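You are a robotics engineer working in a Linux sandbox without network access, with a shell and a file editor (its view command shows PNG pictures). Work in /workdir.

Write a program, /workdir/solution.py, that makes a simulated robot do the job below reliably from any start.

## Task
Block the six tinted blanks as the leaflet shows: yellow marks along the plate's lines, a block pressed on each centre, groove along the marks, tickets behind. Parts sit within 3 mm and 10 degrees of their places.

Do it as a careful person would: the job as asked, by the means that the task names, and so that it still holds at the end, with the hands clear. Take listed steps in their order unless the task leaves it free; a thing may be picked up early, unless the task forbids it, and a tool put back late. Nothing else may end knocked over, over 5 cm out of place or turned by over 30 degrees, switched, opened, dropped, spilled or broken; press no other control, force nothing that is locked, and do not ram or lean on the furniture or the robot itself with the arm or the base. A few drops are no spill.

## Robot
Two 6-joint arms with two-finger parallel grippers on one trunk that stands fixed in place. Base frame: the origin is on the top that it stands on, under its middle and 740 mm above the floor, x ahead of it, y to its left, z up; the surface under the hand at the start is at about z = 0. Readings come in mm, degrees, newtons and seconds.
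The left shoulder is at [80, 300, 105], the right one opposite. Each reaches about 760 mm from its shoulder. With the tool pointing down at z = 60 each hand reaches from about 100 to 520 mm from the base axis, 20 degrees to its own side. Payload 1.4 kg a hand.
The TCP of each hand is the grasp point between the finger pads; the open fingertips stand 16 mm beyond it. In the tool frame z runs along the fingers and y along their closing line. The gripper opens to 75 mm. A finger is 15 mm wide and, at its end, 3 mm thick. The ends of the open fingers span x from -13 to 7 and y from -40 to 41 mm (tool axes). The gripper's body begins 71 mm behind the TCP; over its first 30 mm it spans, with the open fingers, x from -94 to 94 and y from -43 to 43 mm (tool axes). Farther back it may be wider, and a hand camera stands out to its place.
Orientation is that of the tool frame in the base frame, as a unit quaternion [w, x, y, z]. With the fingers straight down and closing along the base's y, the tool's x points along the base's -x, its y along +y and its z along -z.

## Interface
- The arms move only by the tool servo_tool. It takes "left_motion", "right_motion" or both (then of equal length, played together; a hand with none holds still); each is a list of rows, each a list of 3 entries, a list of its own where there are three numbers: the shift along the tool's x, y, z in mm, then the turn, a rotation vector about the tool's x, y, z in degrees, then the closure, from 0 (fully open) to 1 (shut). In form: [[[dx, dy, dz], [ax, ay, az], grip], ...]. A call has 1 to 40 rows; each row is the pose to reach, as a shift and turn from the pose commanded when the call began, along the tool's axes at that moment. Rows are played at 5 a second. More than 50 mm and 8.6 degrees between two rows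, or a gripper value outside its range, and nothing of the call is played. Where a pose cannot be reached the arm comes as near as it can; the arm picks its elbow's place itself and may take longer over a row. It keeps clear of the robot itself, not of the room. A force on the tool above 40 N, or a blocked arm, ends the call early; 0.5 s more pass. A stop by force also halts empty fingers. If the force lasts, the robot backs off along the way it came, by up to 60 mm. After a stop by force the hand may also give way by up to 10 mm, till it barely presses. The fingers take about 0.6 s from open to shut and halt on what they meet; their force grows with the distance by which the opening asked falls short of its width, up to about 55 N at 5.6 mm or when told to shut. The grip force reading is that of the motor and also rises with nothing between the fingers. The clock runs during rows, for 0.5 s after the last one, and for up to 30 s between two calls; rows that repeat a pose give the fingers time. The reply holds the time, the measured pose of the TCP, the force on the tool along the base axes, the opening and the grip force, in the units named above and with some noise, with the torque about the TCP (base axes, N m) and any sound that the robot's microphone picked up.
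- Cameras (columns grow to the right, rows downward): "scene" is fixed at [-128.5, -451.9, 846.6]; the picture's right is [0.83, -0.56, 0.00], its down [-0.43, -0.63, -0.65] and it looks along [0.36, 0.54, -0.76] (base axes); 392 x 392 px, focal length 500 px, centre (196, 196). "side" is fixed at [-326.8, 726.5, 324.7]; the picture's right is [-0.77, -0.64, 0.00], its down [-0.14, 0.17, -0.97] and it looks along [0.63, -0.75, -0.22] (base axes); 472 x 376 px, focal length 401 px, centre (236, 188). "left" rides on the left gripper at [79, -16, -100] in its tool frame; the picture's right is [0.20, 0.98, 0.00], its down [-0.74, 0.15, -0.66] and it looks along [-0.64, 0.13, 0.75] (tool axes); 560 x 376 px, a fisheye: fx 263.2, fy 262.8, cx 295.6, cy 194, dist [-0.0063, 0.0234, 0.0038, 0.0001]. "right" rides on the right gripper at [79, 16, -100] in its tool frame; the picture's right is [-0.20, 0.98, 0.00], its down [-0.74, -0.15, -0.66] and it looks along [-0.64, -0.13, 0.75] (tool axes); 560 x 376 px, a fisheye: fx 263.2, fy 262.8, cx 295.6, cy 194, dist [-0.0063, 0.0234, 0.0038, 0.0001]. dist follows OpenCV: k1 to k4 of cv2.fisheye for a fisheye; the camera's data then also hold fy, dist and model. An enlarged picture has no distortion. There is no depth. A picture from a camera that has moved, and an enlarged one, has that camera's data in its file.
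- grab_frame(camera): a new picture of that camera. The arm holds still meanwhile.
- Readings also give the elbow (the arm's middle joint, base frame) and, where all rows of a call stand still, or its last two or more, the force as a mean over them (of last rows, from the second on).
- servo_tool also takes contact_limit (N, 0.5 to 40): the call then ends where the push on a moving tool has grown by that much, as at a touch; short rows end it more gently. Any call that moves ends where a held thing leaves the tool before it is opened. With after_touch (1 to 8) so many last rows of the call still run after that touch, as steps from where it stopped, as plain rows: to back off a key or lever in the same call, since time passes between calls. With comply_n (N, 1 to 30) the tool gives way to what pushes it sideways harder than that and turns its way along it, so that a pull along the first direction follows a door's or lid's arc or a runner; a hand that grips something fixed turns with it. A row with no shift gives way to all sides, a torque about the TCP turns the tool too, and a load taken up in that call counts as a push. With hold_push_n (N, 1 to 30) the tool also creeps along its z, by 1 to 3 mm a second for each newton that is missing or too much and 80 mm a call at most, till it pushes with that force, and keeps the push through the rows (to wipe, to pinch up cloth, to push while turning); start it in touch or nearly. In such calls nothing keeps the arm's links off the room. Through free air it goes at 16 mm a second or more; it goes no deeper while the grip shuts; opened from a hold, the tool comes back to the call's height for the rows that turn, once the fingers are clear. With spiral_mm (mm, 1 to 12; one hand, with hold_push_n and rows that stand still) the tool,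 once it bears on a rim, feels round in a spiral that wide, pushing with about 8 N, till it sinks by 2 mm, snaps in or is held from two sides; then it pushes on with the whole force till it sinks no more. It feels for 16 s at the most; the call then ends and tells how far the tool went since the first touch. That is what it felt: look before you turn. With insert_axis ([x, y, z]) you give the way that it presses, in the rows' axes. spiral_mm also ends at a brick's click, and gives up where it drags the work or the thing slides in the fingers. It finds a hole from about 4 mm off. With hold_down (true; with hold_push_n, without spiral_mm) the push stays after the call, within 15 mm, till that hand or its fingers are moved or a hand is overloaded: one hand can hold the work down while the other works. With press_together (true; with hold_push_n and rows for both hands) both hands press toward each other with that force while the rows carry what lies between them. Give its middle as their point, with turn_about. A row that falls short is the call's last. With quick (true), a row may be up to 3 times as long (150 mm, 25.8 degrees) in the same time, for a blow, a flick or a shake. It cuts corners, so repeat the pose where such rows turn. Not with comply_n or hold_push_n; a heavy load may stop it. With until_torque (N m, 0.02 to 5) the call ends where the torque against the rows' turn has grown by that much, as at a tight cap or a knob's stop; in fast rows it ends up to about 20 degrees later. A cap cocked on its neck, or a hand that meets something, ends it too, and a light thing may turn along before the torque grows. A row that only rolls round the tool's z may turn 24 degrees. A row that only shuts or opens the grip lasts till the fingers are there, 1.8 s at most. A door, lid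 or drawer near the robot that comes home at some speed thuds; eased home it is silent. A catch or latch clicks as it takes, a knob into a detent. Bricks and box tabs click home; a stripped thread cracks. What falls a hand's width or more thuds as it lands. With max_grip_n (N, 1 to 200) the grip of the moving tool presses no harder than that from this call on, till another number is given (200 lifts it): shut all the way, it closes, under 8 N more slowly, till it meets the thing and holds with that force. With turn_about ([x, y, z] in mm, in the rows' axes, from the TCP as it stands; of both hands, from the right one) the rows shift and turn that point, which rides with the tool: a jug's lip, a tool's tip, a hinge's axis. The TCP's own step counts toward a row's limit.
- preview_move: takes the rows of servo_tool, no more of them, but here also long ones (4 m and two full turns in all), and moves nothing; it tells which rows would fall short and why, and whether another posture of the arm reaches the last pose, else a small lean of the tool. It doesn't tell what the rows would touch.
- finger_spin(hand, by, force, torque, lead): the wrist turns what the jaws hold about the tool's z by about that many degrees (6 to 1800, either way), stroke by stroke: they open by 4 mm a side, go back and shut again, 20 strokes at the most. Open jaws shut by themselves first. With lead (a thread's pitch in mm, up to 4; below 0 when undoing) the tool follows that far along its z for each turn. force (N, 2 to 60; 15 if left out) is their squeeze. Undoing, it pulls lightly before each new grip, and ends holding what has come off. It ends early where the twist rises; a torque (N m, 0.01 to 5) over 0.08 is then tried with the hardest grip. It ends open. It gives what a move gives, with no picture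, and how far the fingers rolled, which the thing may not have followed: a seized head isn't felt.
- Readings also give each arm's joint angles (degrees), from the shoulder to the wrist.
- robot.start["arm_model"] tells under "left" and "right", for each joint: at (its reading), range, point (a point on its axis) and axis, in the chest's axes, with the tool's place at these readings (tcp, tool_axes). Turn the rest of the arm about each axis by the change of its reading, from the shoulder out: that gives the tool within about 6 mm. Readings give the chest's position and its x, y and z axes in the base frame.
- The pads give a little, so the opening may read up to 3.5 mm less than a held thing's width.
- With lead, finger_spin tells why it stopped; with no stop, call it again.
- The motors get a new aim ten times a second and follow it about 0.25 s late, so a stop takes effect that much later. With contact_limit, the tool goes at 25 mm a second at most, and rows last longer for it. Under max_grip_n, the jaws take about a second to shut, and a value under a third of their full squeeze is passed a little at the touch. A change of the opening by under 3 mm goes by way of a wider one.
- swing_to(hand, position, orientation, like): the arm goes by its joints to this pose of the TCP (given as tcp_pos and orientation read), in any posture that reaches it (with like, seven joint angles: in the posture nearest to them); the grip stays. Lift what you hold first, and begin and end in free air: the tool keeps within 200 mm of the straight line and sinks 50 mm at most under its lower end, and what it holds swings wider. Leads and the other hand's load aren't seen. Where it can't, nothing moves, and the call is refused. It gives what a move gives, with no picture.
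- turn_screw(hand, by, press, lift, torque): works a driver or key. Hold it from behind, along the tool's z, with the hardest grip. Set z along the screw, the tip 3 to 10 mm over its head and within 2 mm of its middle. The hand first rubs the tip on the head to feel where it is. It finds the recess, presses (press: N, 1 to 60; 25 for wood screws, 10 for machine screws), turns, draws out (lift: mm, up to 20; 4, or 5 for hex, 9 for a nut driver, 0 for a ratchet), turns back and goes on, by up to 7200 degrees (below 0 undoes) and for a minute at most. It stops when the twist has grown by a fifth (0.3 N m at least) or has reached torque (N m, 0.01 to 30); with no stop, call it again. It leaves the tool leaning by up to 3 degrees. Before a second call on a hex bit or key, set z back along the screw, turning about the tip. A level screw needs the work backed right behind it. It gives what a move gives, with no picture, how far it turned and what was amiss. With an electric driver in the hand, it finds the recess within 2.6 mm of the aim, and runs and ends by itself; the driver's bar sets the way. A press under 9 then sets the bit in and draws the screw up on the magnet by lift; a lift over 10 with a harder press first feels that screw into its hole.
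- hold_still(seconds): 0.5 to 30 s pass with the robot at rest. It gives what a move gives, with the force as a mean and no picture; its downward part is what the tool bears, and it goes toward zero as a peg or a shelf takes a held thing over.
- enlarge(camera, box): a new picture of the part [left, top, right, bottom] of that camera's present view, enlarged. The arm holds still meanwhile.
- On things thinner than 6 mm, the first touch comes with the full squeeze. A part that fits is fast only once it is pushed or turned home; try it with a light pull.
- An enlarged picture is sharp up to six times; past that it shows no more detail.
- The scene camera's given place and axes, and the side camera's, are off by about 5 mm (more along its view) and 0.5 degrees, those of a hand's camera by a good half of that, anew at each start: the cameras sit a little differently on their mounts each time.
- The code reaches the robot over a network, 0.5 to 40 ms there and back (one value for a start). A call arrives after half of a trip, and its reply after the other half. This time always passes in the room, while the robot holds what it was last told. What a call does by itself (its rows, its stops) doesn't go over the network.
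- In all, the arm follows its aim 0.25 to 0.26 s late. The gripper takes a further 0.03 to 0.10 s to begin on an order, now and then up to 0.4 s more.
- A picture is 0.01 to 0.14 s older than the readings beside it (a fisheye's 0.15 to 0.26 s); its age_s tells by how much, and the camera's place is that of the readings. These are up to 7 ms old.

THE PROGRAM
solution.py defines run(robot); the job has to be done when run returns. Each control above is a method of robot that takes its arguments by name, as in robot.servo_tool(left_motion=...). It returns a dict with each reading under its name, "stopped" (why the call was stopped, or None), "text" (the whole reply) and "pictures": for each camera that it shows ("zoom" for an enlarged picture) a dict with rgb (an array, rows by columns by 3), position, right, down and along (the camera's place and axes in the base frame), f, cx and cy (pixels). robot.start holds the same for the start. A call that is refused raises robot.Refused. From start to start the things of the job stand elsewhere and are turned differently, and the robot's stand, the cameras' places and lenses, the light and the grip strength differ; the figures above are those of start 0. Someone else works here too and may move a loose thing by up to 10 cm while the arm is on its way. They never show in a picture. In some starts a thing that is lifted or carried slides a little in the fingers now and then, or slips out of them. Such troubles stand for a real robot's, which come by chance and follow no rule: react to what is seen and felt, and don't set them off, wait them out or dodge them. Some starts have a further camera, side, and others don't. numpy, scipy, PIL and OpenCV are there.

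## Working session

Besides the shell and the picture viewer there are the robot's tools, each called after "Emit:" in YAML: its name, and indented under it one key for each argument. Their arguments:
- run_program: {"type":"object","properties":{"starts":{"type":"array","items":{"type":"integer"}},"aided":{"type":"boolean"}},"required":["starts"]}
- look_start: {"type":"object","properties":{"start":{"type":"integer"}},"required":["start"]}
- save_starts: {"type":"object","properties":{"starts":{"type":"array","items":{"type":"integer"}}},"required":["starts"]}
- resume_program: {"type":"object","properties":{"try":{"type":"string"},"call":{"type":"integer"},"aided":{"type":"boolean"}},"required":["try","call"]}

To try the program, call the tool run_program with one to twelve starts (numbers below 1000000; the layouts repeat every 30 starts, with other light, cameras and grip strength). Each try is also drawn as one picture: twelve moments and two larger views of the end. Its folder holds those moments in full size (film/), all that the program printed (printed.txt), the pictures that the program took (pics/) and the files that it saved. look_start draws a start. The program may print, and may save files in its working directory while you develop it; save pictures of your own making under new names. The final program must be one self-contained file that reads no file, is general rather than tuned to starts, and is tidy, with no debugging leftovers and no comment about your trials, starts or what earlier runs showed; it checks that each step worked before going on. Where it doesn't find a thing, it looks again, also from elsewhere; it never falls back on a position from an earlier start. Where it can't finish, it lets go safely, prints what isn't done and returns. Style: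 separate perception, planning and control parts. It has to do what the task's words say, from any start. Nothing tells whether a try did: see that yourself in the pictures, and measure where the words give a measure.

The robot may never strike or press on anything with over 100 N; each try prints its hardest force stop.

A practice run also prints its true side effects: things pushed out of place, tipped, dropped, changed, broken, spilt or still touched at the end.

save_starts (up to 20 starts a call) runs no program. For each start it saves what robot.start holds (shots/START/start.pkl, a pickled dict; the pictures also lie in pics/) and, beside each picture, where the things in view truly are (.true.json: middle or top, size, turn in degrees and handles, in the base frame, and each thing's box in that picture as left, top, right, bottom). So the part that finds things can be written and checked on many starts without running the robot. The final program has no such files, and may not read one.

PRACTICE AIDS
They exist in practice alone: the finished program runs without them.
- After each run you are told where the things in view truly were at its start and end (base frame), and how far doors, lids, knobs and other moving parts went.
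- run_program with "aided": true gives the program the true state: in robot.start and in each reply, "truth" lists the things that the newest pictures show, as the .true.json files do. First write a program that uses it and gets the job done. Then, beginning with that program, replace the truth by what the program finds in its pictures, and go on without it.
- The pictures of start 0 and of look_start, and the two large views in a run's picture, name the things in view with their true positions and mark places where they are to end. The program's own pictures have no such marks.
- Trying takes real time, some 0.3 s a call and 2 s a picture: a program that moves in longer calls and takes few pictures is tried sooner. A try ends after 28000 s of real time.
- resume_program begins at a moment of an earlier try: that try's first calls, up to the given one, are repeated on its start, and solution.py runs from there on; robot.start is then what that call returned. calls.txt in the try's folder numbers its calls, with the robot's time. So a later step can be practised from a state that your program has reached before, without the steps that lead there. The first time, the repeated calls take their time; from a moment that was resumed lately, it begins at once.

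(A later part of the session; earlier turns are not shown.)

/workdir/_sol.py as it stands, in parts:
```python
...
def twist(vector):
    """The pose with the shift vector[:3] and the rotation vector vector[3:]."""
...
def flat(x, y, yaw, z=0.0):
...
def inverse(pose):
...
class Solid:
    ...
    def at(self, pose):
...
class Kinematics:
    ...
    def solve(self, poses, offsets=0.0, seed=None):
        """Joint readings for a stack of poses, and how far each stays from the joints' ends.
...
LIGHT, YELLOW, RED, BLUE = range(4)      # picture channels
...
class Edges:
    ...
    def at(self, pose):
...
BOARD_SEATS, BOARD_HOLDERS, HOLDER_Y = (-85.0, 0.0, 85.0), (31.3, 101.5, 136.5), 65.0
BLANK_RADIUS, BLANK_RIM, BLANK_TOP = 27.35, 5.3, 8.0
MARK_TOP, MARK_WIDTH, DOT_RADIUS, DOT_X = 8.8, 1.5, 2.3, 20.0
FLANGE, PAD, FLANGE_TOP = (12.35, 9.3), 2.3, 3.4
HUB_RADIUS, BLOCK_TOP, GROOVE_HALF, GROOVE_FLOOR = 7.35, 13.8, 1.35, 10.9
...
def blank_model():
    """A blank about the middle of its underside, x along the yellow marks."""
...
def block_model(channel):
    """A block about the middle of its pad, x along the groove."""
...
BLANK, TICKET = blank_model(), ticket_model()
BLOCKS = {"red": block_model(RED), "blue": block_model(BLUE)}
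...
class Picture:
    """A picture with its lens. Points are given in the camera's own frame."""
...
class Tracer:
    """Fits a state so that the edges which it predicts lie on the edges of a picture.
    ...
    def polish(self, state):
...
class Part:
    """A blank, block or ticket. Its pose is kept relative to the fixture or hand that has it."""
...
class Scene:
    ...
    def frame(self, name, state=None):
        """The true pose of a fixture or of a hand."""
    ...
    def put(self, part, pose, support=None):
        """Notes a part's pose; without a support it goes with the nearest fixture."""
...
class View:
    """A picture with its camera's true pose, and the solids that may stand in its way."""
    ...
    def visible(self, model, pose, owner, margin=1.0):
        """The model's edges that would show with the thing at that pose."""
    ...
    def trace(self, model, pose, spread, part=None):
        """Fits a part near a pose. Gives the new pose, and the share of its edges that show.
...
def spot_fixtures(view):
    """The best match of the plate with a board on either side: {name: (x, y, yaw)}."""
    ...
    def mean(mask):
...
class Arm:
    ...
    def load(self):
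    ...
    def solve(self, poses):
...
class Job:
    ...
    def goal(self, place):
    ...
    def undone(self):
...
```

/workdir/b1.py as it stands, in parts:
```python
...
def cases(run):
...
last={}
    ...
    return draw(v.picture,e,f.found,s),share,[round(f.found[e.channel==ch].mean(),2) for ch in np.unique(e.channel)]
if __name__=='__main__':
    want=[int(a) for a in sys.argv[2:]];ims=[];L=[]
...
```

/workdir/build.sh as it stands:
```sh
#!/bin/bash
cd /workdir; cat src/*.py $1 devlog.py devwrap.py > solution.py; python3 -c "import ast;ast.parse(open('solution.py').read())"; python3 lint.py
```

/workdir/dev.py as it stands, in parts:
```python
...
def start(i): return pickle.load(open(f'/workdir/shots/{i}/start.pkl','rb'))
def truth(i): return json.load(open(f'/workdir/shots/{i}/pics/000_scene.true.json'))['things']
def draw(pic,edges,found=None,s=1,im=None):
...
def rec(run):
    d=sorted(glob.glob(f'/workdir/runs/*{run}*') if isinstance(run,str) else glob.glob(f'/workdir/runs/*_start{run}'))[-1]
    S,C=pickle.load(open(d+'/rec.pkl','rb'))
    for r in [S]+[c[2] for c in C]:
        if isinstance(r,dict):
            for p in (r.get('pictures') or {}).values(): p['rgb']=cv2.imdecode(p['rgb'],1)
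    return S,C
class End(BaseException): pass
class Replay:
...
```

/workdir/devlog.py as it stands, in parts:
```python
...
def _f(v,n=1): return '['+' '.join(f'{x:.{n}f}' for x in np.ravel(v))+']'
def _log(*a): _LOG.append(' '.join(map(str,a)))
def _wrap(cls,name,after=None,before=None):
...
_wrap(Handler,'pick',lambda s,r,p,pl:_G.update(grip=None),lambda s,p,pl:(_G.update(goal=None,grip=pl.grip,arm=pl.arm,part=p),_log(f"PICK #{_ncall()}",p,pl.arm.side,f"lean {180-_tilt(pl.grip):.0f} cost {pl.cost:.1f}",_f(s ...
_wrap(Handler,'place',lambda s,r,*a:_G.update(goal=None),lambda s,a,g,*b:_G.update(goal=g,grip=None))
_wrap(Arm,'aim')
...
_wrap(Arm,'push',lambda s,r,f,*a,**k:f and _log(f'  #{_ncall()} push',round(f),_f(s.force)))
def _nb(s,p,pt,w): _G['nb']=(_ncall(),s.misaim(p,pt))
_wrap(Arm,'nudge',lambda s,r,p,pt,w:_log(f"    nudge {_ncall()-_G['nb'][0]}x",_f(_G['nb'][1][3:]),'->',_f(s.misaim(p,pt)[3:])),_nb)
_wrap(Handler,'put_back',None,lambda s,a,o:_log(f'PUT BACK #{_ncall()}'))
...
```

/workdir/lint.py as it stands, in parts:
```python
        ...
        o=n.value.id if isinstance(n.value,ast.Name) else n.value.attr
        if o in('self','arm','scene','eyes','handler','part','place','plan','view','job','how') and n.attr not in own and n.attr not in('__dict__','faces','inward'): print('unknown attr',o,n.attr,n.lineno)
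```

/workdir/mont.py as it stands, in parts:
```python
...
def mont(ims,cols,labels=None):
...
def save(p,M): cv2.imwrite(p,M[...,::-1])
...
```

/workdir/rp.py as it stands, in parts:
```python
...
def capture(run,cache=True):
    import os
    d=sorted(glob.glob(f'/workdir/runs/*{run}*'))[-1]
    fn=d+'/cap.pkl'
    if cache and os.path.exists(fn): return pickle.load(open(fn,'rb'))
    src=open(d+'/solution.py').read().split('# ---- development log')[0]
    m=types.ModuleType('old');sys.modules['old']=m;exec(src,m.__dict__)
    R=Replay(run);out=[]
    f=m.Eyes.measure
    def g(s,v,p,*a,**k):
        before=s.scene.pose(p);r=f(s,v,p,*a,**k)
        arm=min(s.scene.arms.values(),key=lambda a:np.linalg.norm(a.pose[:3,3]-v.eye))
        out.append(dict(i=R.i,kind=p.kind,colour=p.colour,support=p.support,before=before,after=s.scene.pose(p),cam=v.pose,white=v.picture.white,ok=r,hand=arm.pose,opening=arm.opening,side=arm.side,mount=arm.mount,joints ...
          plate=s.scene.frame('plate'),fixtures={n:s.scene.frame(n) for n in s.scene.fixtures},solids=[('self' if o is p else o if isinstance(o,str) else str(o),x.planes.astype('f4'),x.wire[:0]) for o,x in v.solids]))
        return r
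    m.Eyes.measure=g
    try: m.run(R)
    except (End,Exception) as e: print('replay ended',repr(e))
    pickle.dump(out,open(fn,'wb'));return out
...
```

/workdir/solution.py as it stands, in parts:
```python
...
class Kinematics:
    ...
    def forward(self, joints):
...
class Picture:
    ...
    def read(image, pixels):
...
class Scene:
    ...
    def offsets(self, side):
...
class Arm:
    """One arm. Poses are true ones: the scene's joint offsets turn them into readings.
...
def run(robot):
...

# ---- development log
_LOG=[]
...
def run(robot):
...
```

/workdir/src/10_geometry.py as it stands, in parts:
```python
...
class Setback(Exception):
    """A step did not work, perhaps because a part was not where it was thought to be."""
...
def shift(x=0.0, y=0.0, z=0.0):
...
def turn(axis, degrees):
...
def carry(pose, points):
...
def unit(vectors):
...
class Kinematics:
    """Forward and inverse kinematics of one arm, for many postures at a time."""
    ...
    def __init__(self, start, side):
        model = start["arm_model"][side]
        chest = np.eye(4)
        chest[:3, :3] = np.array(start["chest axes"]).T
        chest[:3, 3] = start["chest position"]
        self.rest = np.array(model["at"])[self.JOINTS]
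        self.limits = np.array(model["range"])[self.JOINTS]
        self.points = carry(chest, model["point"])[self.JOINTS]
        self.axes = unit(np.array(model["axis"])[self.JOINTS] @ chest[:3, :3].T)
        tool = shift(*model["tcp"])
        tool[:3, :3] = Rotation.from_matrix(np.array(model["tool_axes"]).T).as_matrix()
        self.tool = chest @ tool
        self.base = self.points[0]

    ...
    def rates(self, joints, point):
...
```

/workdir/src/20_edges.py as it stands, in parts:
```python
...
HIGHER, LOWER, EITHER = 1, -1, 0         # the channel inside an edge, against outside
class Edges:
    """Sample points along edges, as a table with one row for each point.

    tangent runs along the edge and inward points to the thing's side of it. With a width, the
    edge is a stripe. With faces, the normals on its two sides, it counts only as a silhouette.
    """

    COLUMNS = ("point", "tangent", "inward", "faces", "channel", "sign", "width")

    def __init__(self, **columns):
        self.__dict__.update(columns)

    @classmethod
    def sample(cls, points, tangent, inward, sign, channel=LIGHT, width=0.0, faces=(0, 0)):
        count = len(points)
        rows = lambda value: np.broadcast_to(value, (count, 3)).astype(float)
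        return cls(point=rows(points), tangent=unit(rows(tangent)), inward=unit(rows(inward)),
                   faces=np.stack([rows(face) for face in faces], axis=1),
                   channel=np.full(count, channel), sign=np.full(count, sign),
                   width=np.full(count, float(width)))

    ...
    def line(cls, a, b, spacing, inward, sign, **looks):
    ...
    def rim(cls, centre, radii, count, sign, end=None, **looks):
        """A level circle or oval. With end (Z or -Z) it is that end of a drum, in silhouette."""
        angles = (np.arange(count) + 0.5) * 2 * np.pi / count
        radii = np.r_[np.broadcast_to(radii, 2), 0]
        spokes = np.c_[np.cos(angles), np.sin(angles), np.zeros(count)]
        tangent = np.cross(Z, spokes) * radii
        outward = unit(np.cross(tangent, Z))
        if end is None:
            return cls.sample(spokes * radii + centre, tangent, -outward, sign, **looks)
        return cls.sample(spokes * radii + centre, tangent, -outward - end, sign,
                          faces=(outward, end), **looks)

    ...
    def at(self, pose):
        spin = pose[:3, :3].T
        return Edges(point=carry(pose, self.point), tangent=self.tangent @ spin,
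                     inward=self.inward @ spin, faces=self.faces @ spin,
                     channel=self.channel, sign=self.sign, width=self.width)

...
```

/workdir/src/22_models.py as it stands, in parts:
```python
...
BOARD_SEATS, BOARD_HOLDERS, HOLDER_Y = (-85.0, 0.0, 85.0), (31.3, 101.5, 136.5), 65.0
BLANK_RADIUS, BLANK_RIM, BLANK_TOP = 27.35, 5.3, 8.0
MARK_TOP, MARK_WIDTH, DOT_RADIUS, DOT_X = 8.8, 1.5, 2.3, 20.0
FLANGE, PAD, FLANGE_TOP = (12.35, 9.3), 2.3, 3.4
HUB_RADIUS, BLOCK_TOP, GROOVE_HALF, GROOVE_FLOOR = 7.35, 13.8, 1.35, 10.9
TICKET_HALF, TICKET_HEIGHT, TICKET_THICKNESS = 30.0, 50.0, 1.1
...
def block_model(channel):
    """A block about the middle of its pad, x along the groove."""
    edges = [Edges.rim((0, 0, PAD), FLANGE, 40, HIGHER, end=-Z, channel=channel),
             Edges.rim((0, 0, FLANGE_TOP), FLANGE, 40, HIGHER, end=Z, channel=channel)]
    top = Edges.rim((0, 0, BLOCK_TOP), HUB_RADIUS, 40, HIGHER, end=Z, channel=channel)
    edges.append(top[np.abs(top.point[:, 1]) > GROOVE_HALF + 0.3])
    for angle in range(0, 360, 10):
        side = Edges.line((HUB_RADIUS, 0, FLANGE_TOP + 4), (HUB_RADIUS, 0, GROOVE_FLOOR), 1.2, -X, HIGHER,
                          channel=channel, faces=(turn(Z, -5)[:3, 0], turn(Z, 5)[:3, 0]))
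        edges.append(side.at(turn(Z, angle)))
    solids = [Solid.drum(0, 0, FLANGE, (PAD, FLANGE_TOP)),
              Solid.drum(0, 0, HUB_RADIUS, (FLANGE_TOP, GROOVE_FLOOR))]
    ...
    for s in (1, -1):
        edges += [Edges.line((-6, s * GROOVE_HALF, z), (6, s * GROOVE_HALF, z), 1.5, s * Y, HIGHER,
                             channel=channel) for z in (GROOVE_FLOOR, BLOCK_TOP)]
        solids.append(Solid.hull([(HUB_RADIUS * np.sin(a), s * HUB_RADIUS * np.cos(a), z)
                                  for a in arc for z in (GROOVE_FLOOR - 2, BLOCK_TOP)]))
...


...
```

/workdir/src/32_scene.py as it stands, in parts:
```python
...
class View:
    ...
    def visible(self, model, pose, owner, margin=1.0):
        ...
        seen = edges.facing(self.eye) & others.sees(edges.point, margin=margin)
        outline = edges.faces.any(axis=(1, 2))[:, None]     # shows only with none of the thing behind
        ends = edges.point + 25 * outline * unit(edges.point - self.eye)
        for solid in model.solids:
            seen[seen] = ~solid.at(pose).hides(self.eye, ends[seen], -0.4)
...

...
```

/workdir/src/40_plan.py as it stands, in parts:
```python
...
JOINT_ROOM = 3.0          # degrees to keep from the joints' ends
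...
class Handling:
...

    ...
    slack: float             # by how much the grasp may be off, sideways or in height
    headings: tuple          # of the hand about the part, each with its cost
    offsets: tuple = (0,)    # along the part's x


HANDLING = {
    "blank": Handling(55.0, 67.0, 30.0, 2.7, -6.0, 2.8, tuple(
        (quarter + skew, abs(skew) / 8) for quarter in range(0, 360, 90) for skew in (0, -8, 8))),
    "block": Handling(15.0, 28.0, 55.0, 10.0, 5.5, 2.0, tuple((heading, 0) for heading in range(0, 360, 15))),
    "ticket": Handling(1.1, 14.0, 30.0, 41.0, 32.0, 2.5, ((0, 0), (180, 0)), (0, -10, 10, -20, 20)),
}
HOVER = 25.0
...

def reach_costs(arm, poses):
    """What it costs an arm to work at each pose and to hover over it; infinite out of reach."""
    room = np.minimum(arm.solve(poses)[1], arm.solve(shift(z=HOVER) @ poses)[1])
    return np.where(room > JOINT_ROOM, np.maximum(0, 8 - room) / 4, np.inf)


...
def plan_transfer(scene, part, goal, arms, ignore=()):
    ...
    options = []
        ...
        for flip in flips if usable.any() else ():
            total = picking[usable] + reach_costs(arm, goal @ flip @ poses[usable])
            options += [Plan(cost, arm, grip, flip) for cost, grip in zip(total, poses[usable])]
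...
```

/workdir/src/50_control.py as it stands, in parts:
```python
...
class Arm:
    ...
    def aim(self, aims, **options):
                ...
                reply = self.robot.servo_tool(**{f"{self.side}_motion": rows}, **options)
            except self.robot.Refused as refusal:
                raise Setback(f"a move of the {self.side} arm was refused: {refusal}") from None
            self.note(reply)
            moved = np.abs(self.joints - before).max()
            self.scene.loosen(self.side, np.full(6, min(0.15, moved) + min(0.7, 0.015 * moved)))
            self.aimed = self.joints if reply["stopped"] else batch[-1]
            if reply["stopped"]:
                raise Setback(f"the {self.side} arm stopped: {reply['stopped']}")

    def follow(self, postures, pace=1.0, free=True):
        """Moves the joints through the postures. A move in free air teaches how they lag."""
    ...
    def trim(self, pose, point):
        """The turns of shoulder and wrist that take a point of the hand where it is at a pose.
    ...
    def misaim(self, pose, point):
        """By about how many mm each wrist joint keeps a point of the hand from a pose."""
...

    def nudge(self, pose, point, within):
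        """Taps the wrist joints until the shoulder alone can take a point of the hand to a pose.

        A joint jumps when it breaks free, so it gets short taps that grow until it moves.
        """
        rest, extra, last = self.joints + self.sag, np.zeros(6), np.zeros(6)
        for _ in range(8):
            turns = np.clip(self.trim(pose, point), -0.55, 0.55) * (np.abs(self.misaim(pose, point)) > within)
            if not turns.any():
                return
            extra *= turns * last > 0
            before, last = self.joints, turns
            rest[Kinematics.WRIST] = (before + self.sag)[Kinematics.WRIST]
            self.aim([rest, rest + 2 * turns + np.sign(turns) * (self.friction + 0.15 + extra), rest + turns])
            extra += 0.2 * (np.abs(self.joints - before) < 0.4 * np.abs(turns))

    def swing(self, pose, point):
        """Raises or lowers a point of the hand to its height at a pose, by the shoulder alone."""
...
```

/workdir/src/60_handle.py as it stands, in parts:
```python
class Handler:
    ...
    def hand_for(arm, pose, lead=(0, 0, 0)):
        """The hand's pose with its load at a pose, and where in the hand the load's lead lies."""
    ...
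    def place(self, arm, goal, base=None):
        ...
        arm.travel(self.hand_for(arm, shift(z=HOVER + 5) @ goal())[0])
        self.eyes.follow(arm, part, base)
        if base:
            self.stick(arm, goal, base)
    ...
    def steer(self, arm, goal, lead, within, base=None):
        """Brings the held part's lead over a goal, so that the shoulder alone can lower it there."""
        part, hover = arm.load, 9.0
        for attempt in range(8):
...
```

```bash
cd /workdir && cat > b3.py <<'E'
from b1 import *
import _sol
kind=sys.argv[1]
if kind=='block':
    names='PAD FLANGE_TOP FX FY HUB_RADIUS GROOVE_HALF GROOVE_FLOOR BLOCK_TOP'.split();p=np.array([0.65,3.0,12.45,9.45,7.48,1.31,11.4,13.9])
else:
    names='BLANK_RADIUS BLANK_RIM MARK_TOP BLANK_TOP DOT_RADIUS DOT_X'.split();p=np.array([27.5,5.3,8.8,8.0,2.3,20])
n=len(p)
def model(p,c):
    for k,x in zip(names,p): setattr(_sol,k,x)
    if kind=='blank': return _sol.blank_model()
    _sol.FLANGE=tuple(p[2:4]);return _sol.block_model(RED if c=='red' else BLUE)
CS=[x for run in ('019_start33','019_start30','018') for x in cases(run) if x[0]['kind']==kind and ('board' in x[0]['support'] or kind=='blank' and x[0]['support']=='plate')][::1 if kind=='block' else 2]
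print(len(CS))
for it in range(3):
    M={c:model(p,c) for c in ('red','blue','grey','brown','green')}
    D=np.array([(model(p+0.02*e,'red').edges.point-M['red'].edges.point)/0.02 for e in np.eye(n)])
    H=np.zeros((n,n));g=np.zeros(n);sh=[];dz=[];ims=[]
    for c,v,_,part in CS:
        m=M[c['colour']]
        pose,share=v.trace(m,c['after'],np.array((3,3,2,.5,.5,8)),part)
        f=last['fit'];ims.append((share,draw(v.picture,last['t'].place(f.state),f.found)) if it==2 else 0)
        sh.append(share);dz.append(pose[2,3]-c['after'][2,3])
        if share<.6: continue
        pose,share=v.trace(m,c['after'],np.array((3,3,.1,.5,.5,8)),part)
        vis=v.visible(m,pose,part);idx=[np.argmin(np.abs(m.edges.point-q).sum(1)+np.abs(m.edges.inward-i).sum(1)) for q,i in zip(vis.point,vis.inward)]
        def place(s):
            e=vis[np.arange(len(vis))];e.point=e.point+np.einsum('k,knj->nj',s[6:],D[:,idx]);return e.at(v.to_camera@pose@twist(s[:6]))
        f=Tracer(v.picture,place,np.zeros(6+n),np.diag(np.square([3,3,.4,.5,.5,8]+[.5]*n))).polish(np.zeros(6+n))
        I=np.linalg.inv(f.covariance[6:,6:]);H+=I-np.eye(n)/.25;g+=I@f.state[6:]
    d=np.linalg.solve(H+np.eye(n),g);p=p+d
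    print(dict(zip(names,p.round(2).tolist())),'sd',np.sqrt(np.diag(np.linalg.inv(H))),'share',np.percentile(sh,[0,10,50]),'dz',np.mean(dz).round(2),np.std(dz).round(2))
ims.sort(key=lambda t:t[0]);save(f'v/b3{kind}.png',mont([cv2.resize(i,(440,440),interpolation=cv2.INTER_AREA) for s,i in ims[:9:3]],3))
E
python3 b3.py block & python3 b3.py blank; wait
```

```text
71
{'BLANK_RADIUS': 27.64, 'BLANK_RIM': 4.98, 'MARK_TOP': 8.4, 'BLANK_TOP': 7.91, 'DOT_RADIUS': 2.21, 'DOT_X': 20.12} sd [0.03 0.11 0.08 0.17 0.02 0.03] share [0.57 0.68 0.84] dz -0.01 0.74
{'BLANK_RADIUS': 27.66, 'BLANK_RIM': 4.95, 'MARK_TOP': 8.32, 'BLANK_TOP': 7.95, 'DOT_RADIUS': 2.2, 'DOT_X': 20.15} sd [0.03 0.11 0.08 0.17 0.02 0.03] share [0.52 0.72 0.86] dz -0.09 0.74
{'BLANK_RADIUS': 27.66, 'BLANK_RIM': 4.96, 'MARK_TOP': 8.3, 'BLANK_TOP': 7.99, 'DOT_RADIUS': 2.2, 'DOT_X': 20.15} sd [0.03 0.11 0.08 0.17 0.02 0.03] share [0.48 0.7  0.87] dz -0.09 0.75
59
{'PAD': 0.57, 'FLANGE_TOP': 2.83, 'FX': 12.49, 'FY': 9.46, 'HUB_RADIUS': 7.48, 'GROOVE_HALF': 1.32, 'GROOVE_FLOOR': 11.41, 'BLOCK_TOP': 13.82} sd [0.41 0.38 0.05 0.04 0.03 0.02 0.36 0.35] share [0.73 0.76 0.87] dz 0.04 0.38
{'PAD': 0.49, 'FLANGE_TOP': 2.74, 'FX': 12.5, 'FY': 9.47, 'HUB_RADIUS': 7.48, 'GROOVE_HALF': 1.32, 'GROOVE_FLOOR': 11.34, 'BLOCK_TOP': 13.75} sd [0.41 0.38 0.05 0.04 0.03 0.02 0.36 0.35] share [0.73 0.76 0.88] dz 0.01 0.37
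{'PAD': 0.42, 'FLANGE_TOP': 2.68, 'FX': 12.51, 'FY': 9.48, 'HUB_RADIUS': 7.49, 'GROOVE_HALF': 1.32, 'GROOVE_FLOOR': 11.29, 'BLOCK_TOP': 13.69} sd [0.41 0.38 0.05 0.04 0.03 0.02 0.36 0.35] share [0.73 0.76 0.88] dz 0.01 0.37
```

View /workdir/v/b3block.png

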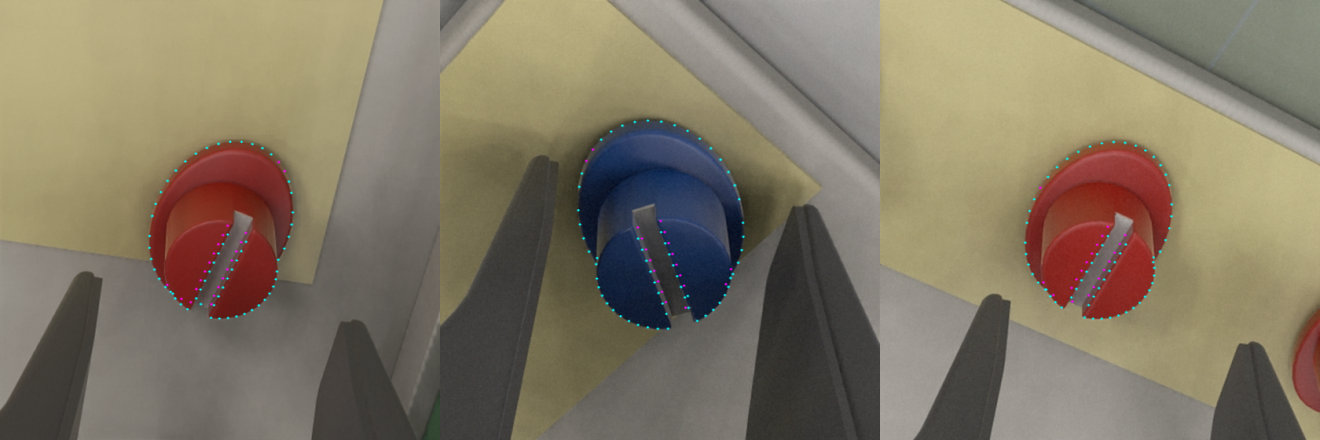

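```bash
cd /workdir && cat > ra.py <<'E'
# ra.py run call : replay with own source up to a call; prints the aims of that call; saves the scene state
import glob,sys,types,pickle,numpy as np
from dev import Replay,End
np.set_printoptions(precision=1,suppress=True,linewidth=200)
def replay(run,hook):
    d=sorted(glob.glob(f'/workdir/runs/*{run}*'))[-1]
    src=open(d+'/solution.py').read().split('# ---- development log')[0]
    m=types.ModuleType('old');sys.modules['old']=m;exec(src,m.__dict__)
    R=Replay(run);hook(m,R)
    try: m.run(R)
    except End as e: print('ended',e)
if __name__=='__main__':
    want=[int(a) for a in sys.argv[2:]]
    def hook(m,R):
        f=m.Arm.aim
        def g(s,aims,**k):
            if R.i+1 in want:
                print('call',R.i+1,'offsets',s.scene.offsets(s.side),'sag',s.sag,'joints',s.joints)
                for a in aims: print(a,s.kinematics.forward(a)[:3,3])
                if R.i+1==max(want): raise End()
            f(s,aims,**k)
        m.Arm.aim=g
    replay(sys.argv[1],hook)
E
python3 ra.py 019_start58 460
```

```text
call 460 offsets [-1.2  0.1  0.2  0.7  2.6 -0.8] sag [ 0.1 -0.2 -0.3  0.2  0.   0. ] joints [ 37.6  37.9  62.5  80.2  72.  -82.8]
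[ 37.7  39.1  56.4  85.8  72.  -82.8] [390.2  32.3 100.5]
[ 40.6  40.8  53.3  84.5  73.4 -76.9] [388.2  10.7 101.1]
[ 43.3  42.5  50.2  84.4  74.4 -71.3] [380.4  -8.1 101.9]
[ 46.   44.3  47.   84.3  75.4 -65.8] [371.2 -26.9 102.5]
[ 48.7  46.   43.9  84.2  76.4 -60.2] [360.5 -45.6 102.9]
[ 51.5  47.7  40.8  84.2  77.4 -54.7] [348.3 -64.2 103.2]
[ 54.2  49.5  37.7  84.1  78.3 -49.1] [334.8 -82.5 103.4]
[ 56.9  51.2  34.6  84.   79.3 -43.5] [ 319.8 -100.5  103.4]
[ 59.6  52.9  31.5  84.   80.3 -38. ] [ 303.4 -118.   103.3]
[ 62.4  54.6  28.3  83.9  81.3 -32.4] [ 285.7 -134.9  103. ]
[ 65.1  56.4  25.2  83.8  82.3 -26.9] [ 266.7 -151.2  102.7]
[ 67.8  58.1  22.1  83.7  83.3 -21.3] [ 246.5 -166.8  102.2]
[ 70.5  59.8  19.   83.7  84.3 -15.7] [ 225.1 -181.6  101.7]
[ 73.3  61.5  15.9  83.6  85.2 -10.2] [ 202.7 -195.4  101.1]
[76.  63.3 12.7 83.5 86.2 -4.6] [ 179.2 -208.2  100.6]
[76.  59.2 19.6 80.  86.2 -4.6] [ 179.1 -207.6  106.8]
[76.  56.8 25.5 76.5 86.2 -4.6] [ 179.1 -207.8  102. ]
[76.  54.3 31.5 73.  86.2 -4.6] [ 178.8 -206.7   96.7]
[76.  59.4 27.2 76.3 86.2 -4.6] [ 178.1 -203.5   71.3]
[76.  63.8 21.8 79.3 86.2 -4.6] [ 178.  -203.4   56.9]
[76.  63.8 21.8 79.3 86.2 -4.6] [ 178.  -203.4   56.9]
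ended 
```

```bash
cd /workdir && cat > ra2.py <<'E'
# ra2.py run first last : aims and joints per call
from ra import *
np.set_printoptions(precision=2)
a,b=int(sys.argv[2]),int(sys.argv[3])
def hook(m,R):
    f=m.Arm.aim
    def g(s,aims,**k):
        j=s.joints;p=s.kinematics.forward(j)[:3,3];f(s,aims,**k)
        if a<=R.i<=b:
            if R.i==a or not hasattr(R,'p'): print('joints',j,'sag',s.sag,'fr',s.friction);R.p=1
            print(R.i,len(aims),'aim',(aims[1] if len(aims)==3 else aims[-1])-j,'moved',s.joints-j,(s.kinematics.forward(s.joints)[:3,3]-p).round(1),s.force.round(0))
        if R.i>b: raise End()
    m.Arm.aim=g
replay(sys.argv[1],hook)
E
python3 ra2.py 019_start33 529 553 > v/a.txt & python3 ra2.py 019_start30 396 420 > v/b.txt; wait; grep -v Trying v/a.txt; cat v/b.txt
```

```text
joints [ 19.57   6.77 111.    48.74  78.12 -38.55] sag [-0.01  0.07 -0.33  0.09 -0.01  0.07] fr [0.13 0.83 0.52 0.6  0.36 0.32]
529 19 aim [ 29.59  53.33 -87.71  31.96   7.6   29.23] moved [ 29.63  51.51 -85.25  30.61   7.19  29.02] [ 29.9 275.8  23.8] [-5. -6. -2.]
532 8 aim [  0.38  -6.83  15.49 -11.79   0.01   0.58] moved [  0.16  -5.32  14.72 -10.7   -0.12   0.12] [  0.1   3.  -19. ] [5. 5. 2.]
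535 3 aim [-0.06  0.06 -0.51  0.07 -0.87  1.57] moved [-0.18 -0.14 -1.26  0.41 -0.16  0.87] [2.  1.6 7.2] [-0. -0.  1.]
536 3 aim [ 0.12  0.2   0.75  1.81 -1.52  0.02] moved [ 0.09 -0.2   0.87  0.65 -0.74 -0.16] [-5.8 -2.4 -2.9] [6. 4. 2.]
537 3 aim [ 0.03  0.4  -0.13 -1.89  1.48  0.02] moved [ 0.03  0.35  0.05 -0.37  0.75  0.07] [ 2.2 -0.3 -3.1] [2. 3. 1.]
538 3 aim [ 0.    0.05 -0.17 -1.78 -0.9   0.02] moved [-0.09 -0.31 -0.14 -0.67 -0.35  0.01] [2.1 2.8 3.8] [2. 4. 2.]
539 3 aim [ 0.09  0.36 -0.03  1.48  0.01  0.02] moved [ 0.13  0.36  0.58  0.2   0.09 -0.09] [-2.6 -1.8 -6.1] [-0. -1.  0.]
540 3 aim [-0.03 -0.   -0.61 -1.46  0.87  0.02] moved [-0.07 -0.16 -0.3  -0.56  0.23 -0.02] [3.3 1.8 3.1] [6. 8. 4.]
541 3 aim [ 0.04  0.15 -0.31  1.8  -1.02  0.02] moved [ 0.05  0.1  -0.02  0.56 -0.21  0.11] [-2.4 -1.1 -1.1] [1. 1. 0.]
542 3 aim [-0.01  0.05 -0.29 -1.01  0.01  0.02] moved [-0.14  0.06 -0.17  0.08 -0.15 -0.11] [ 0.8 -0.4  0.3] [-7. -8. -3.]
545 3 aim [-0.06  0.06 -0.51 -1.89  1.63  1.57] moved [-0.    0.02 -0.95 -0.26  0.67  0.77] [3.8 2.3 4.6] [ 1.  1. -0.]
546 3 aim [-0.06  0.04  0.44 -1.2   0.85  0.02] moved [-0.03 -0.24  2.24 -0.96  0.11  0.02] [-1.8 -3.  -8.4] [-2. -2. -2.]
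547 3 aim [-0.02  0.29 -1.8  -1.89  0.01  0.02] moved [ 0.01  0.22 -0.7  -1.13 -0.02 -0.03] [4.5 5.4 2.3] [5. 6. 2.]
548 3 aim [-0.03  0.07 -1.1   2.03  0.01  0.02] moved [ 0.07 -0.11 -1.22  0.83  0.08  0.12] [0.1 0.8 6.5] [-7. -8. -3.]
549 3 aim [-0.1   0.18  0.11  2.03  0.01  0.02] moved [-0.08  0.19  1.29  0.48 -0.12 -0.08] [-3.9 -5.2 -8.4] [-3. -3. -2.]
550 3 aim [-0.02 -0.02 -1.17 -1.89  0.01  0.02] moved [ 0.05 -0.18 -0.49 -0.91  0.11  0.09] [3.5 4.4 4.6] [-3. -2. -2.]
551 3 aim [-0.07  0.17 -0.68  2.03  0.01  0.02] moved [-0.01 -0.1  -0.61  0.71 -0.   -0.01] [-0.5 -0.7  3.4] [-1. -1. -0.]
552 3 aim [-0.06  0.26 -0.08  1.76  0.01  0.02] moved [ 0.03  0.4  -1.34  1.31 -0.02 -0.09] [-1.  -0.8  2.3] [6. 5. 3.]
ended 
joints [ 40.94 -10.09 129.33  58.48  90.3  -79.32] sag [-0.18 -0.06 -0.05  0.01  0.    0.05] fr [0.3  0.53 0.58 0.59 0.42 0.33]
396 35 aim [ -2.86  48.33 -68.5   19.14  -0.62 177.18] moved [ -2.73  48.94 -69.88  20.33  -0.49 176.51] [135.8 206.1  37.7] [2. 1. 1.]
399 6 aim [ -0.49  -2.53  11.63 -11.12  -0.82   0.13] moved [-0.38 -1.09 10.76 -9.94 -0.25 -0.02] [ -0.2  -3.1 -39.1] [4. 4. 1.]
402 3 aim [-0.07 -1.79  0.21 -0.29  0.    0.13] moved [ 0.07 -0.52  0.3  -0.04  0.02  0.07] [-0.9 -0.1  2.5] [ 1.  1. -1.]
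403 3 aim [-0.07 -0.31  0.21 -2.04 -1.67  1.73] moved [-0.   -0.11  0.25 -0.97 -0.68  0.85] [1.7 3.7 0.6] [ 4.  3. -0.]
404 3 aim [-0.07 -0.2  -0.04  1.07  0.    0.13] moved [ 0.06  0.15 -0.22  0.32 -0.02  0.06] [-0.7  0.1 -0.2] [-1. -1. -0.]
405 3 aim [-0.13 -0.35  0.18  0.83  0.98  0.13] moved [ 0.   -0.   -0.04  0.32  0.23 -0.01] [-0.5 -1.2 -0.1] [-1. -1. -0.]
406 3 aim [-0.14 -0.35  0.22 -1.36  0.    0.13] moved [-0.06  0.08 -0.08 -0.22 -0.08  0.1 ] [ 1.2  0.6 -0.1] [-2. -2. -0.]
407 3 aim [-0.08 -0.43  0.3   0.85  0.    0.13] moved [ 0.07 -0.09  0.09  0.06  0.15  0.06] [-0.5 -0.3  0.1] [1. 1. 0.]
410 3 aim [-0.07 -0.31  0.21 -1.84 -0.97 -1.47] moved [-0.03 -0.09  0.65 -1.38 -0.12 -0.69] [ 1.8  1.6 -1.8] [4. 4. 1.]
411 3 aim [-0.04 -0.22 -0.44  1.36 -0.89 -1.47] moved [-0.04  0.03  0.02  0.01 -0.13 -0.45] [-0.4 -0.2 -0.2] [2. 1. 0.]
412 3 aim [-0.   -0.25 -0.45  1.51 -0.83 -1.47] moved [-0.07  0.02 -0.24  0.38 -0.08 -0.43] [-0.4 -0.7  0.9] [-5. -3. -2.]
413 3 aim [ 0.07 -0.27 -0.21  1.2  -1.01 -1.47] moved [ 0.24 -0.04 -0.08  0.25 -0.32 -0.26] [-2.6  1.6  0.8] [2. 2. 1.]
414 3 aim [-0.17 -0.23 -0.13 -0.29  1.67  0.13] moved [-0.18  0.07 -0.18 -0.04  0.67 -0.11] [ 2.9 -2.  -0.2] [ 0.  2. -0.]
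415 3 aim [ 0.01 -0.3   0.05  1.08 -1.43  0.13] moved [ 0.02 -0.04  0.05  0.36 -0.59  0.04] [-2.5  0.4  0.4] [-2. -2. -0.]
416 3 aim [-0.01 -0.26 -0.   -1.37  0.98  0.13] moved [ 0.08 -0.02 -0.04 -0.54  0.25  0.07] [2.  1.4 0.4] [0. 0. 0.]
417 3 aim [-0.09 -0.24  0.04  1.42  0.84  0.13] moved [-0.17  0.14  0.11  0.23  0.06 -0.08] [-0.2 -2.1 -1.7] [-1. -2. -1.]
420 3 aim [-0.07  1.25  0.21 -0.29  0.    0.13] moved [-0.02  0.3   0.26 -0.24  0.14  0.13] [ 0.1 -0.6 -3.5] [-1. -1.  1.]
ended 
```

```bash
cd /workdir && python3 - <<'E'
def sub(fn,a,b):
    s=open(fn).read(); assert s.count(a)==1,(fn,a,s.count(a)); open(fn,'w').write(s.replace(a,b))
f='src/22_models.py'
sub(f,'= 27.35, 5.3, 8.0','= 27.6, 5.0, 8.0')
sub(f,'= 8.8, 1.5, 2.3, 20.0','= 8.35, 1.5, 2.2, 20.1')
sub(f,'(12.35, 9.3), 2.3, 3.4','(12.5, 9.47), 0.6, 2.85')
sub(f,'= 7.35, 13.8, 1.35, 10.9','= 7.48, 13.85, 1.32, 11.45')
sub(f,'''channel=channel, faces=(turn(Z, -5)[:3, 0], turn(Z, 5)[:3, 0]))''','''channel=channel, faces=(turn(Z, -5)[:3, 0], turn(Z, 5)[:3, 0]), clear=25)''')
sub(f,'''        edges += [Edges.line((-6, s * GROOVE_HALF, z), (6, s * GROOVE_HALF, z), 1.5, s * Y, HIGHER,
                             channel=channel) for z in (GROOVE_FLOOR, BLOCK_TOP)]
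''','''        edges += [Edges.line((-6, s * GROOVE_HALF, z), (6, s * GROOVE_HALF, z), 1.2, s * Y, HIGHER,
                             channel=channel, faces=faces)
                  for z, faces in ((GROOVE_FLOOR, (0, 0)), (BLOCK_TOP, (Z, -s * Y)))]
''')
f='src/20_edges.py'
sub(f,'''it counts only as a silhouette.
''','''it counts only as a silhouette.
    With clear, it counts only where so many mm behind it hold nothing of the thing itself.
''')
sub(f,'"sign", "width")','"sign", "width", "clear")')
sub(f,'width=0.0, faces=(0, 0)):','width=0.0, faces=(0, 0), clear=0.0):')
sub(f,'width=np.full(count, float(width)))','width=np.full(count, float(width)), clear=np.full(count, float(clear)))')
sub(f,'faces=(outward, end), **looks)','faces=(outward, end), clear=25, **looks)')
sub(f,'width=self.width)','width=self.width, clear=self.clear)')
f='src/32_scene.py'
sub(f,'''        outline = edges.faces.any(axis=(1, 2))[:, None]     # shows only with none of the thing behind
        ends = edges.point + 25 * outline * unit(edges.point - self.eye)
''','''        ends = edges.point + edges.clear[:, None] * unit(edges.point - self.eye)
''')
f='src/10_geometry.py'
sub(f,'''        self.points = carry(chest''','''        self.limits[self.ELBOW, 0] += 6.0        # the arm is not steady when nearly straight
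        self.points = carry(chest''')
sub(f,'np.array(model["range"])[self.JOINTS]','np.array(model["range"], float)[self.JOINTS]')
f='src/40_plan.py'
sub(f,'''    headings: tuple ''','''    bend: float              # of the elbow, below which it gets hard to set the part down exactly
    headings: tuple ''')
sub(f,'-6.0, 2.8, tuple(','-6.0, 2.8, 65, tuple(')
sub(f,'5.5, 2.0, tuple(','5.3, 2.2, 80, tuple(')
sub(f,'32.0, 2.5, ((0','32.0, 2.5, 75, ((0')
sub(f,'''def reach_costs(arm, poses):
    """What it costs an arm to work at each pose and to hover over it; infinite out of reach."""
    room = np.minimum(arm.solve(poses)[1], arm.solve(shift(z=HOVER) @ poses)[1])
    return np.where(room > JOINT_ROOM, np.maximum(0, 8 - room) / 4, np.inf)
''','''def reach_costs(arm, poses, bend=45):
    """What it costs an arm to work at each pose and to hover over it; infinite out of reach."""
    postures, room = arm.solve(poses)
    room = np.minimum(room, arm.solve(shift(z=HOVER) @ poses)[1])
    stretch = np.maximum(0, bend - postures[:, Kinematics.ELBOW]) / 15
    return np.where(room > JOINT_ROOM, np.maximum(0, 8 - room) / 4 + stretch ** 2, np.inf)
''')
sub(f,'goal @ flip @ poses[usable])','goal @ flip @ poses[usable], how.bend)')
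f='src/50_control.py'
sub(f,'''            except self.robot.Refused as refusal:
''','''            except self.robot.Refused as refusal:
                self.aimed = self.joints
''')
sub(f,'''            self.aimed = self.joints if reply["stopped"] else batch[-1]
            if reply["stopped"]:
                raise Setback(f"the {self.side} arm stopped: {reply['stopped']}")
''','''            trouble = reply["stopped"] or next((key for key in reply if "out of reach" in key), None)
            self.aimed = self.joints if trouble else batch[-1]
            if trouble:
                raise Setback(f"the {self.side} arm stopped: {trouble}")
''')
sub(f,'''    def nudge(self, pose, point, within):
        """Taps the wrist joints until the shoulder alone can take a point of the hand to a pose.

        A joint jumps when it breaks free, so it gets short taps that grow until it moves.
        """
''','''    def poise(self, pose, point, height):
        """Goes to the posture from which the shoulder alone lowers a point of the hand to a pose."""
        postures, room = self.solve(pose)
        if room[0] < 0.5:
            raise Setback(f"the {self.side} hand cannot reach the pose that it needs")
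        lever = self.rates(postures[0], carry(pose, point))[Kinematics.SHOULDER, 2]
        postures[0, Kinematics.SHOULDER] += np.degrees(height / lever)
        self.follow(postures, pace=0.4)

    def nudge(self, pose, point, within, height=None):
        """Taps the wrist joints until the shoulder alone can take a point of the hand to a pose.

        A joint jumps when it breaks free, so it gets short taps that grow until it moves.
        With a height, the point is kept about that far over the pose meanwhile.
        """
''')
sub(f,'''        for _ in range(8):
            turns = np.clip(self.trim(pose, point), -0.55, 0.55) * (np.abs(self.misaim(pose, point)) > within)
            if not turns.any():
                return
''','''        for _ in range(8):
            if height and (carry(self.pose, point) - carry(pose, point))[2] < 0.6 * height:
                self.swing(shift(z=height) @ pose, point)
                rest = self.joints + self.sag
            turns = np.clip(self.trim(pose, point), -0.55, 0.55) * (np.abs(self.misaim(pose, point)) > within)
            if not turns.any():
                return
''')
f='src/60_handle.py'
s=open(f).read()
a=s.index('        part, hover = arm.load, 9.0');b=s.index('            self.eyes.follow(arm, part, base)\n            if np.abs')
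s=s[:a]+'''        part, height = arm.load, 13.0 if base else 10.0
        for attempt in range(8):
            target = self.hand_for(arm, goal(), lead)
            if attempt == 0 or np.abs(arm.misaim(*target)).max() > 6:
                arm.poise(*target, height)
            else:
                arm.nudge(*target, 0.7 * within, height)
'''+s[b:]
open(f,'w').write(s)
sub('devlog.py','def _nb(s,p,pt,w):','def _nb(s,p,pt,w,*h):')
sub('devlog.py',"lambda s,r,p,pt,w:_log(f\"    nudge","lambda s,r,p,pt,w,*h:_log(f\"    nudge")
sub('devlog.py','''_wrap(Handler,'place',lambda''','''_wrap(Arm,'poise',lambda s,r,*a:_log('    poise',_f(s.joints,0)))
_wrap(Handler,'place',lambda''')
E
./build.sh; cat t7.py
```

```text
unused globals [] unused methods []
unknown attr self clear 301
from dev import *
import time
P=pickle.load(open('plates.pkl','rb'));P[15]=(350,85,0)
class R: pass
def build(i):
    r=R();r.start=start(i);sc=Scene();arms=[Arm(r,s,sc) for s in('left','right')];T=truth(i)
    B=np.array([t['centre'][:2] for t in T if t['name']=='tinted blank']);pl=spot_fixtures(View(*(lambda p:(p,p.pose))(Picture(r.start['pictures']['scene'])),[]))
    off=np.mean([B[(B[:,1]-pl['plate'][1][1])*s>0].mean(0)-pl[n][1][:2] for n,s in(('left board',1),('right board',-1))],0)
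    sc.add_fixture('plate',(*(np.add(pl['plate'][1][:2] if i!=26 else P[26][:2],off)),0),(1,1,1))
    for n,s in(('left board',1),('right board',-1)):
        b=B[(B[:,1]-sc.state[1])*s>0];b=b[b[:,0].argsort()];d=b[2]-b[0];sc.add_fixture(n,(*b[1],np.degrees(np.arctan2(d[1],d[0]))),(1,1,1))
    for t in T:
        k={'tinted blank':'blank','edging block':'block','job ticket':'ticket'}.get(t['name'])
        if not k: continue
        n='left board' if t['centre'][1]>sc.state[1] else 'right board';p=flat(*t['centre'][:2],t['yaw'],t['foot_top_z'][0]);x=(inverse(sc.frame(n))@p)[0,3]
        if k=='blank': c=(('grey','brown','green') if n[0]=='l' else ('brown','green','grey'))[int(round(x/85))+1];m=BLANK
        elif k=='block': c='red' if n[0]=='l' else 'blue';m=BLOCKS[c]
        else: c=('green','grey','brown')[np.abs(np.array(BOARD_HOLDERS)-x).argmin()];m=TICKET
        q=Part(k,c,m,n,None);sc.put(q,p,n);sc.parts.append(q)
    return sc,arms
def desc(p): return '---' if p is None else f"{p.arm.side[0]}{180-tilt_of(p.grip):.0f}/{p.cost:.0f}"
for i in map(int,sys.argv[1:]) if len(sys.argv)>1 else range(30):
    sc,arms=build(i);pl=sc.frame('plate');o=[];t=time.time()
    for kind in('blank','block','ticket'):
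        for col in(COLUMNS if kind!='block' else ROWS):
            ps=[p for p in sc.parts if p.kind==kind and p.colour==col];ps.sort(key=lambda p:p.support)
            G=[pl@flat(x,COLUMNS[col],90,22) for x in ROWS.values()] if kind=='blank' else [pl@flat(ROWS[col],y,90,30) for y in COLUMNS.values()] if kind=='block' else [pl@flat(100,COLUMNS[col],-90,10)]
            M=[[plan_transfer(sc,p,g,arms) for g in G] for p in ps]
            a,b=linear_sum_assignment([[m.cost**2 if m else 1e6 for m in r] for r in M])
            o.append(('x' if kind=='blank' and b[0] else '')+','.join(desc(M[j][k]) for j,k in zip(a,b)))
            for j,k in zip(a,b): sc.put(ps[j],G[k],'plate')
    print(i,*o,round(time.time()-t))
```

```bash
cd /workdir && sed -i "s/'faces','inward')/'faces','inward','clear')/" lint.py && cat > t7.py <<'E'
from dev import *
import time
P=pickle.load(open('plates.pkl','rb'));P[15]=(350,85,0)
class R: pass
def build(i):
    r=R();r.start=start(i);job=Job(r);sc=job.scene;T=truth(i)
    B=np.array([t['centre'][:2] for t in T if t['name']=='tinted blank']);pl=spot_fixtures(View(*(lambda p:(p,p.pose))(Picture(r.start['pictures']['scene'])),[]))
    off=np.mean([B[(B[:,1]-pl['plate'][1])*s>0].mean(0)-pl[n][:2] for n,s in(('left board',1),('right board',-1))],0)
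    sc.fixtures=['plate','left board','right board'];sc.state[:3]=(*np.add(pl['plate'][:2],off),0)
    for n,s in(('left board',1),('right board',-1)):
        b=B[(B[:,1]-sc.state[1])*s>0];b=b[b[:,0].argsort()];d=b[2]-b[0];sc.state[sc.SLOTS[n]]=(*b[1],np.degrees(np.arctan2(d[1],d[0])))
    for t in T:
        k={'tinted blank':'blank','edging block':'block','job ticket':'ticket'}.get(t['name'])
        if not k: continue
        n='left board' if t['centre'][1]>sc.state[1] else 'right board';p=flat(*t['centre'][:2],t['yaw'],t['foot_top_z'][0]);x=(inverse(sc.frame(n))@p)[0,3]
        if k=='blank': c=(('grey','brown','green') if n[0]=='l' else ('brown','green','grey'))[int(round(x/85))+1];m=BLANK
        elif k=='block': c='red' if n[0]=='l' else 'blue';m=BLOCKS[c]
        else: c=('green','grey','brown')[np.abs(np.array(BOARD_HOLDERS)-x).argmin()];m=TICKET
        q=Part(k,c,m,n,None);sc.put(q,p,n);sc.parts.append(q)
    return job
tilt=lambda p:np.degrees(np.arccos(np.clip(p[2,2],-1,1)))
if __name__=='__main__':
  for i in map(int,sys.argv[1:]):
    job=build(i);sc=job.scene;o=[];t=time.time();job.active=job.right
    while move:=next(filter(None,map(job.next_move,job.steps)),None):
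        part,place,p=move;job.active=p.arm;G=job.goal(place)@p.flip
        e=[p.arm.solve(x@p.grip)[0][0,2] for x in (sc.pose(part),G)]
        if p.cost>2.5: o.append(f"{part.kind[2]}:{p.arm.side[0]}{180-tilt(p.grip):.0f}/{e[0]:.0f},{e[1]:.0f}")
        sc.put(part,G,'plate')
    print(i,sc.state[:2].round(),*o,[p.name for p in job.undone()] or '')
E
python3 t7.py $(seq 0 14) > v/a.txt & python3 t7.py $(seq 15 29) > v/b.txt; wait; cat v/a.txt v/b.txt
```

```text
0 [355.  86.] a:l15/44,104 o:l5/46,88 o:r0/137,67 c:l25/102,59 
1 [304.  34.] o:l30/49,124 c:l20/112,58 
2 [354. 186.] 
3 [350.  87.] a:r25/96,57 o:l20/43,99 o:l25/48,111 o:r0/103,68 c:l20/104,55 
4 [354.  84.] a:r25/95,57 o:l25/37,104 o:l30/48,110 o:r0/100,68 c:l25/107,60 
5 [303.  36.] o:l30/59,121 c:l20/115,59 
6 [354. 382.] 
7 [356.  85.] a:l25/45,116 o:l25/44,99 o:l30/50,103 o:r5/109,74 c:l25/110,59 
8 [356.  84.] a:l25/38,116 o:l25/52,104 o:l25/45,110 o:r0/108,67 c:l25/105,59 
9 [356. 187.] 
10 [303. 334.] 
11 [355. 188.] 
12 [351.  35.] a:r15/108,59 o:l20/46,103 o:r5/139,68 c:l20/68,62 c:l30/103,55 
13 [304. 187.] a:r30/117,70 
14 [251. 385.] 
15 [353.  83.] a:r25/95,58 o:l20/42,98 o:l25/46,110 o:r0/102,69 c:l25/113,60 
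16 [354. 185.] 
17 [353. 384.] 
18 [303.  87.] a:l20/51,122 
19 [351.  87.] a:r25/97,56 o:l25/43,105 o:l30/49,111 o:r0/102,68 c:l20/106,54 
20 [306.  85.] a:l20/47,121 c:l0/81,70 
21 [305. 135.] 
22 [355.  84.] a:l15/51,104 o:l20/48,94 o:l20/46,92 o:r0/131,68 c:l25/95,59 
23 [304. 137.] 
24 [352.  35.] a:r15/101,58 o:l25/48,109 o:r5/113,68 c:l15/66,55 c:l30/99,54 
25 [304.  35.] o:l30/50,113 c:l20/119,58 
26 [282.  84.] a:r5/85,53 o:l10/120,99 o:r5/124,69 ['the brown ticket']
27 [353.  86.] a:r25/101,56 o:l25/39,105 o:l30/48,104 o:r0/105,67 c:l25/93,60 
28 [354.  32.] a:r15/118,59 o:l15/41,88 o:l20/52,88 c:l15/67,53 c:l30/100,52 
29 [352.  84.] a:r25/99,58 o:l20/42,98 o:l25/48,111 o:r0/105,69 c:l25/102,60 
```

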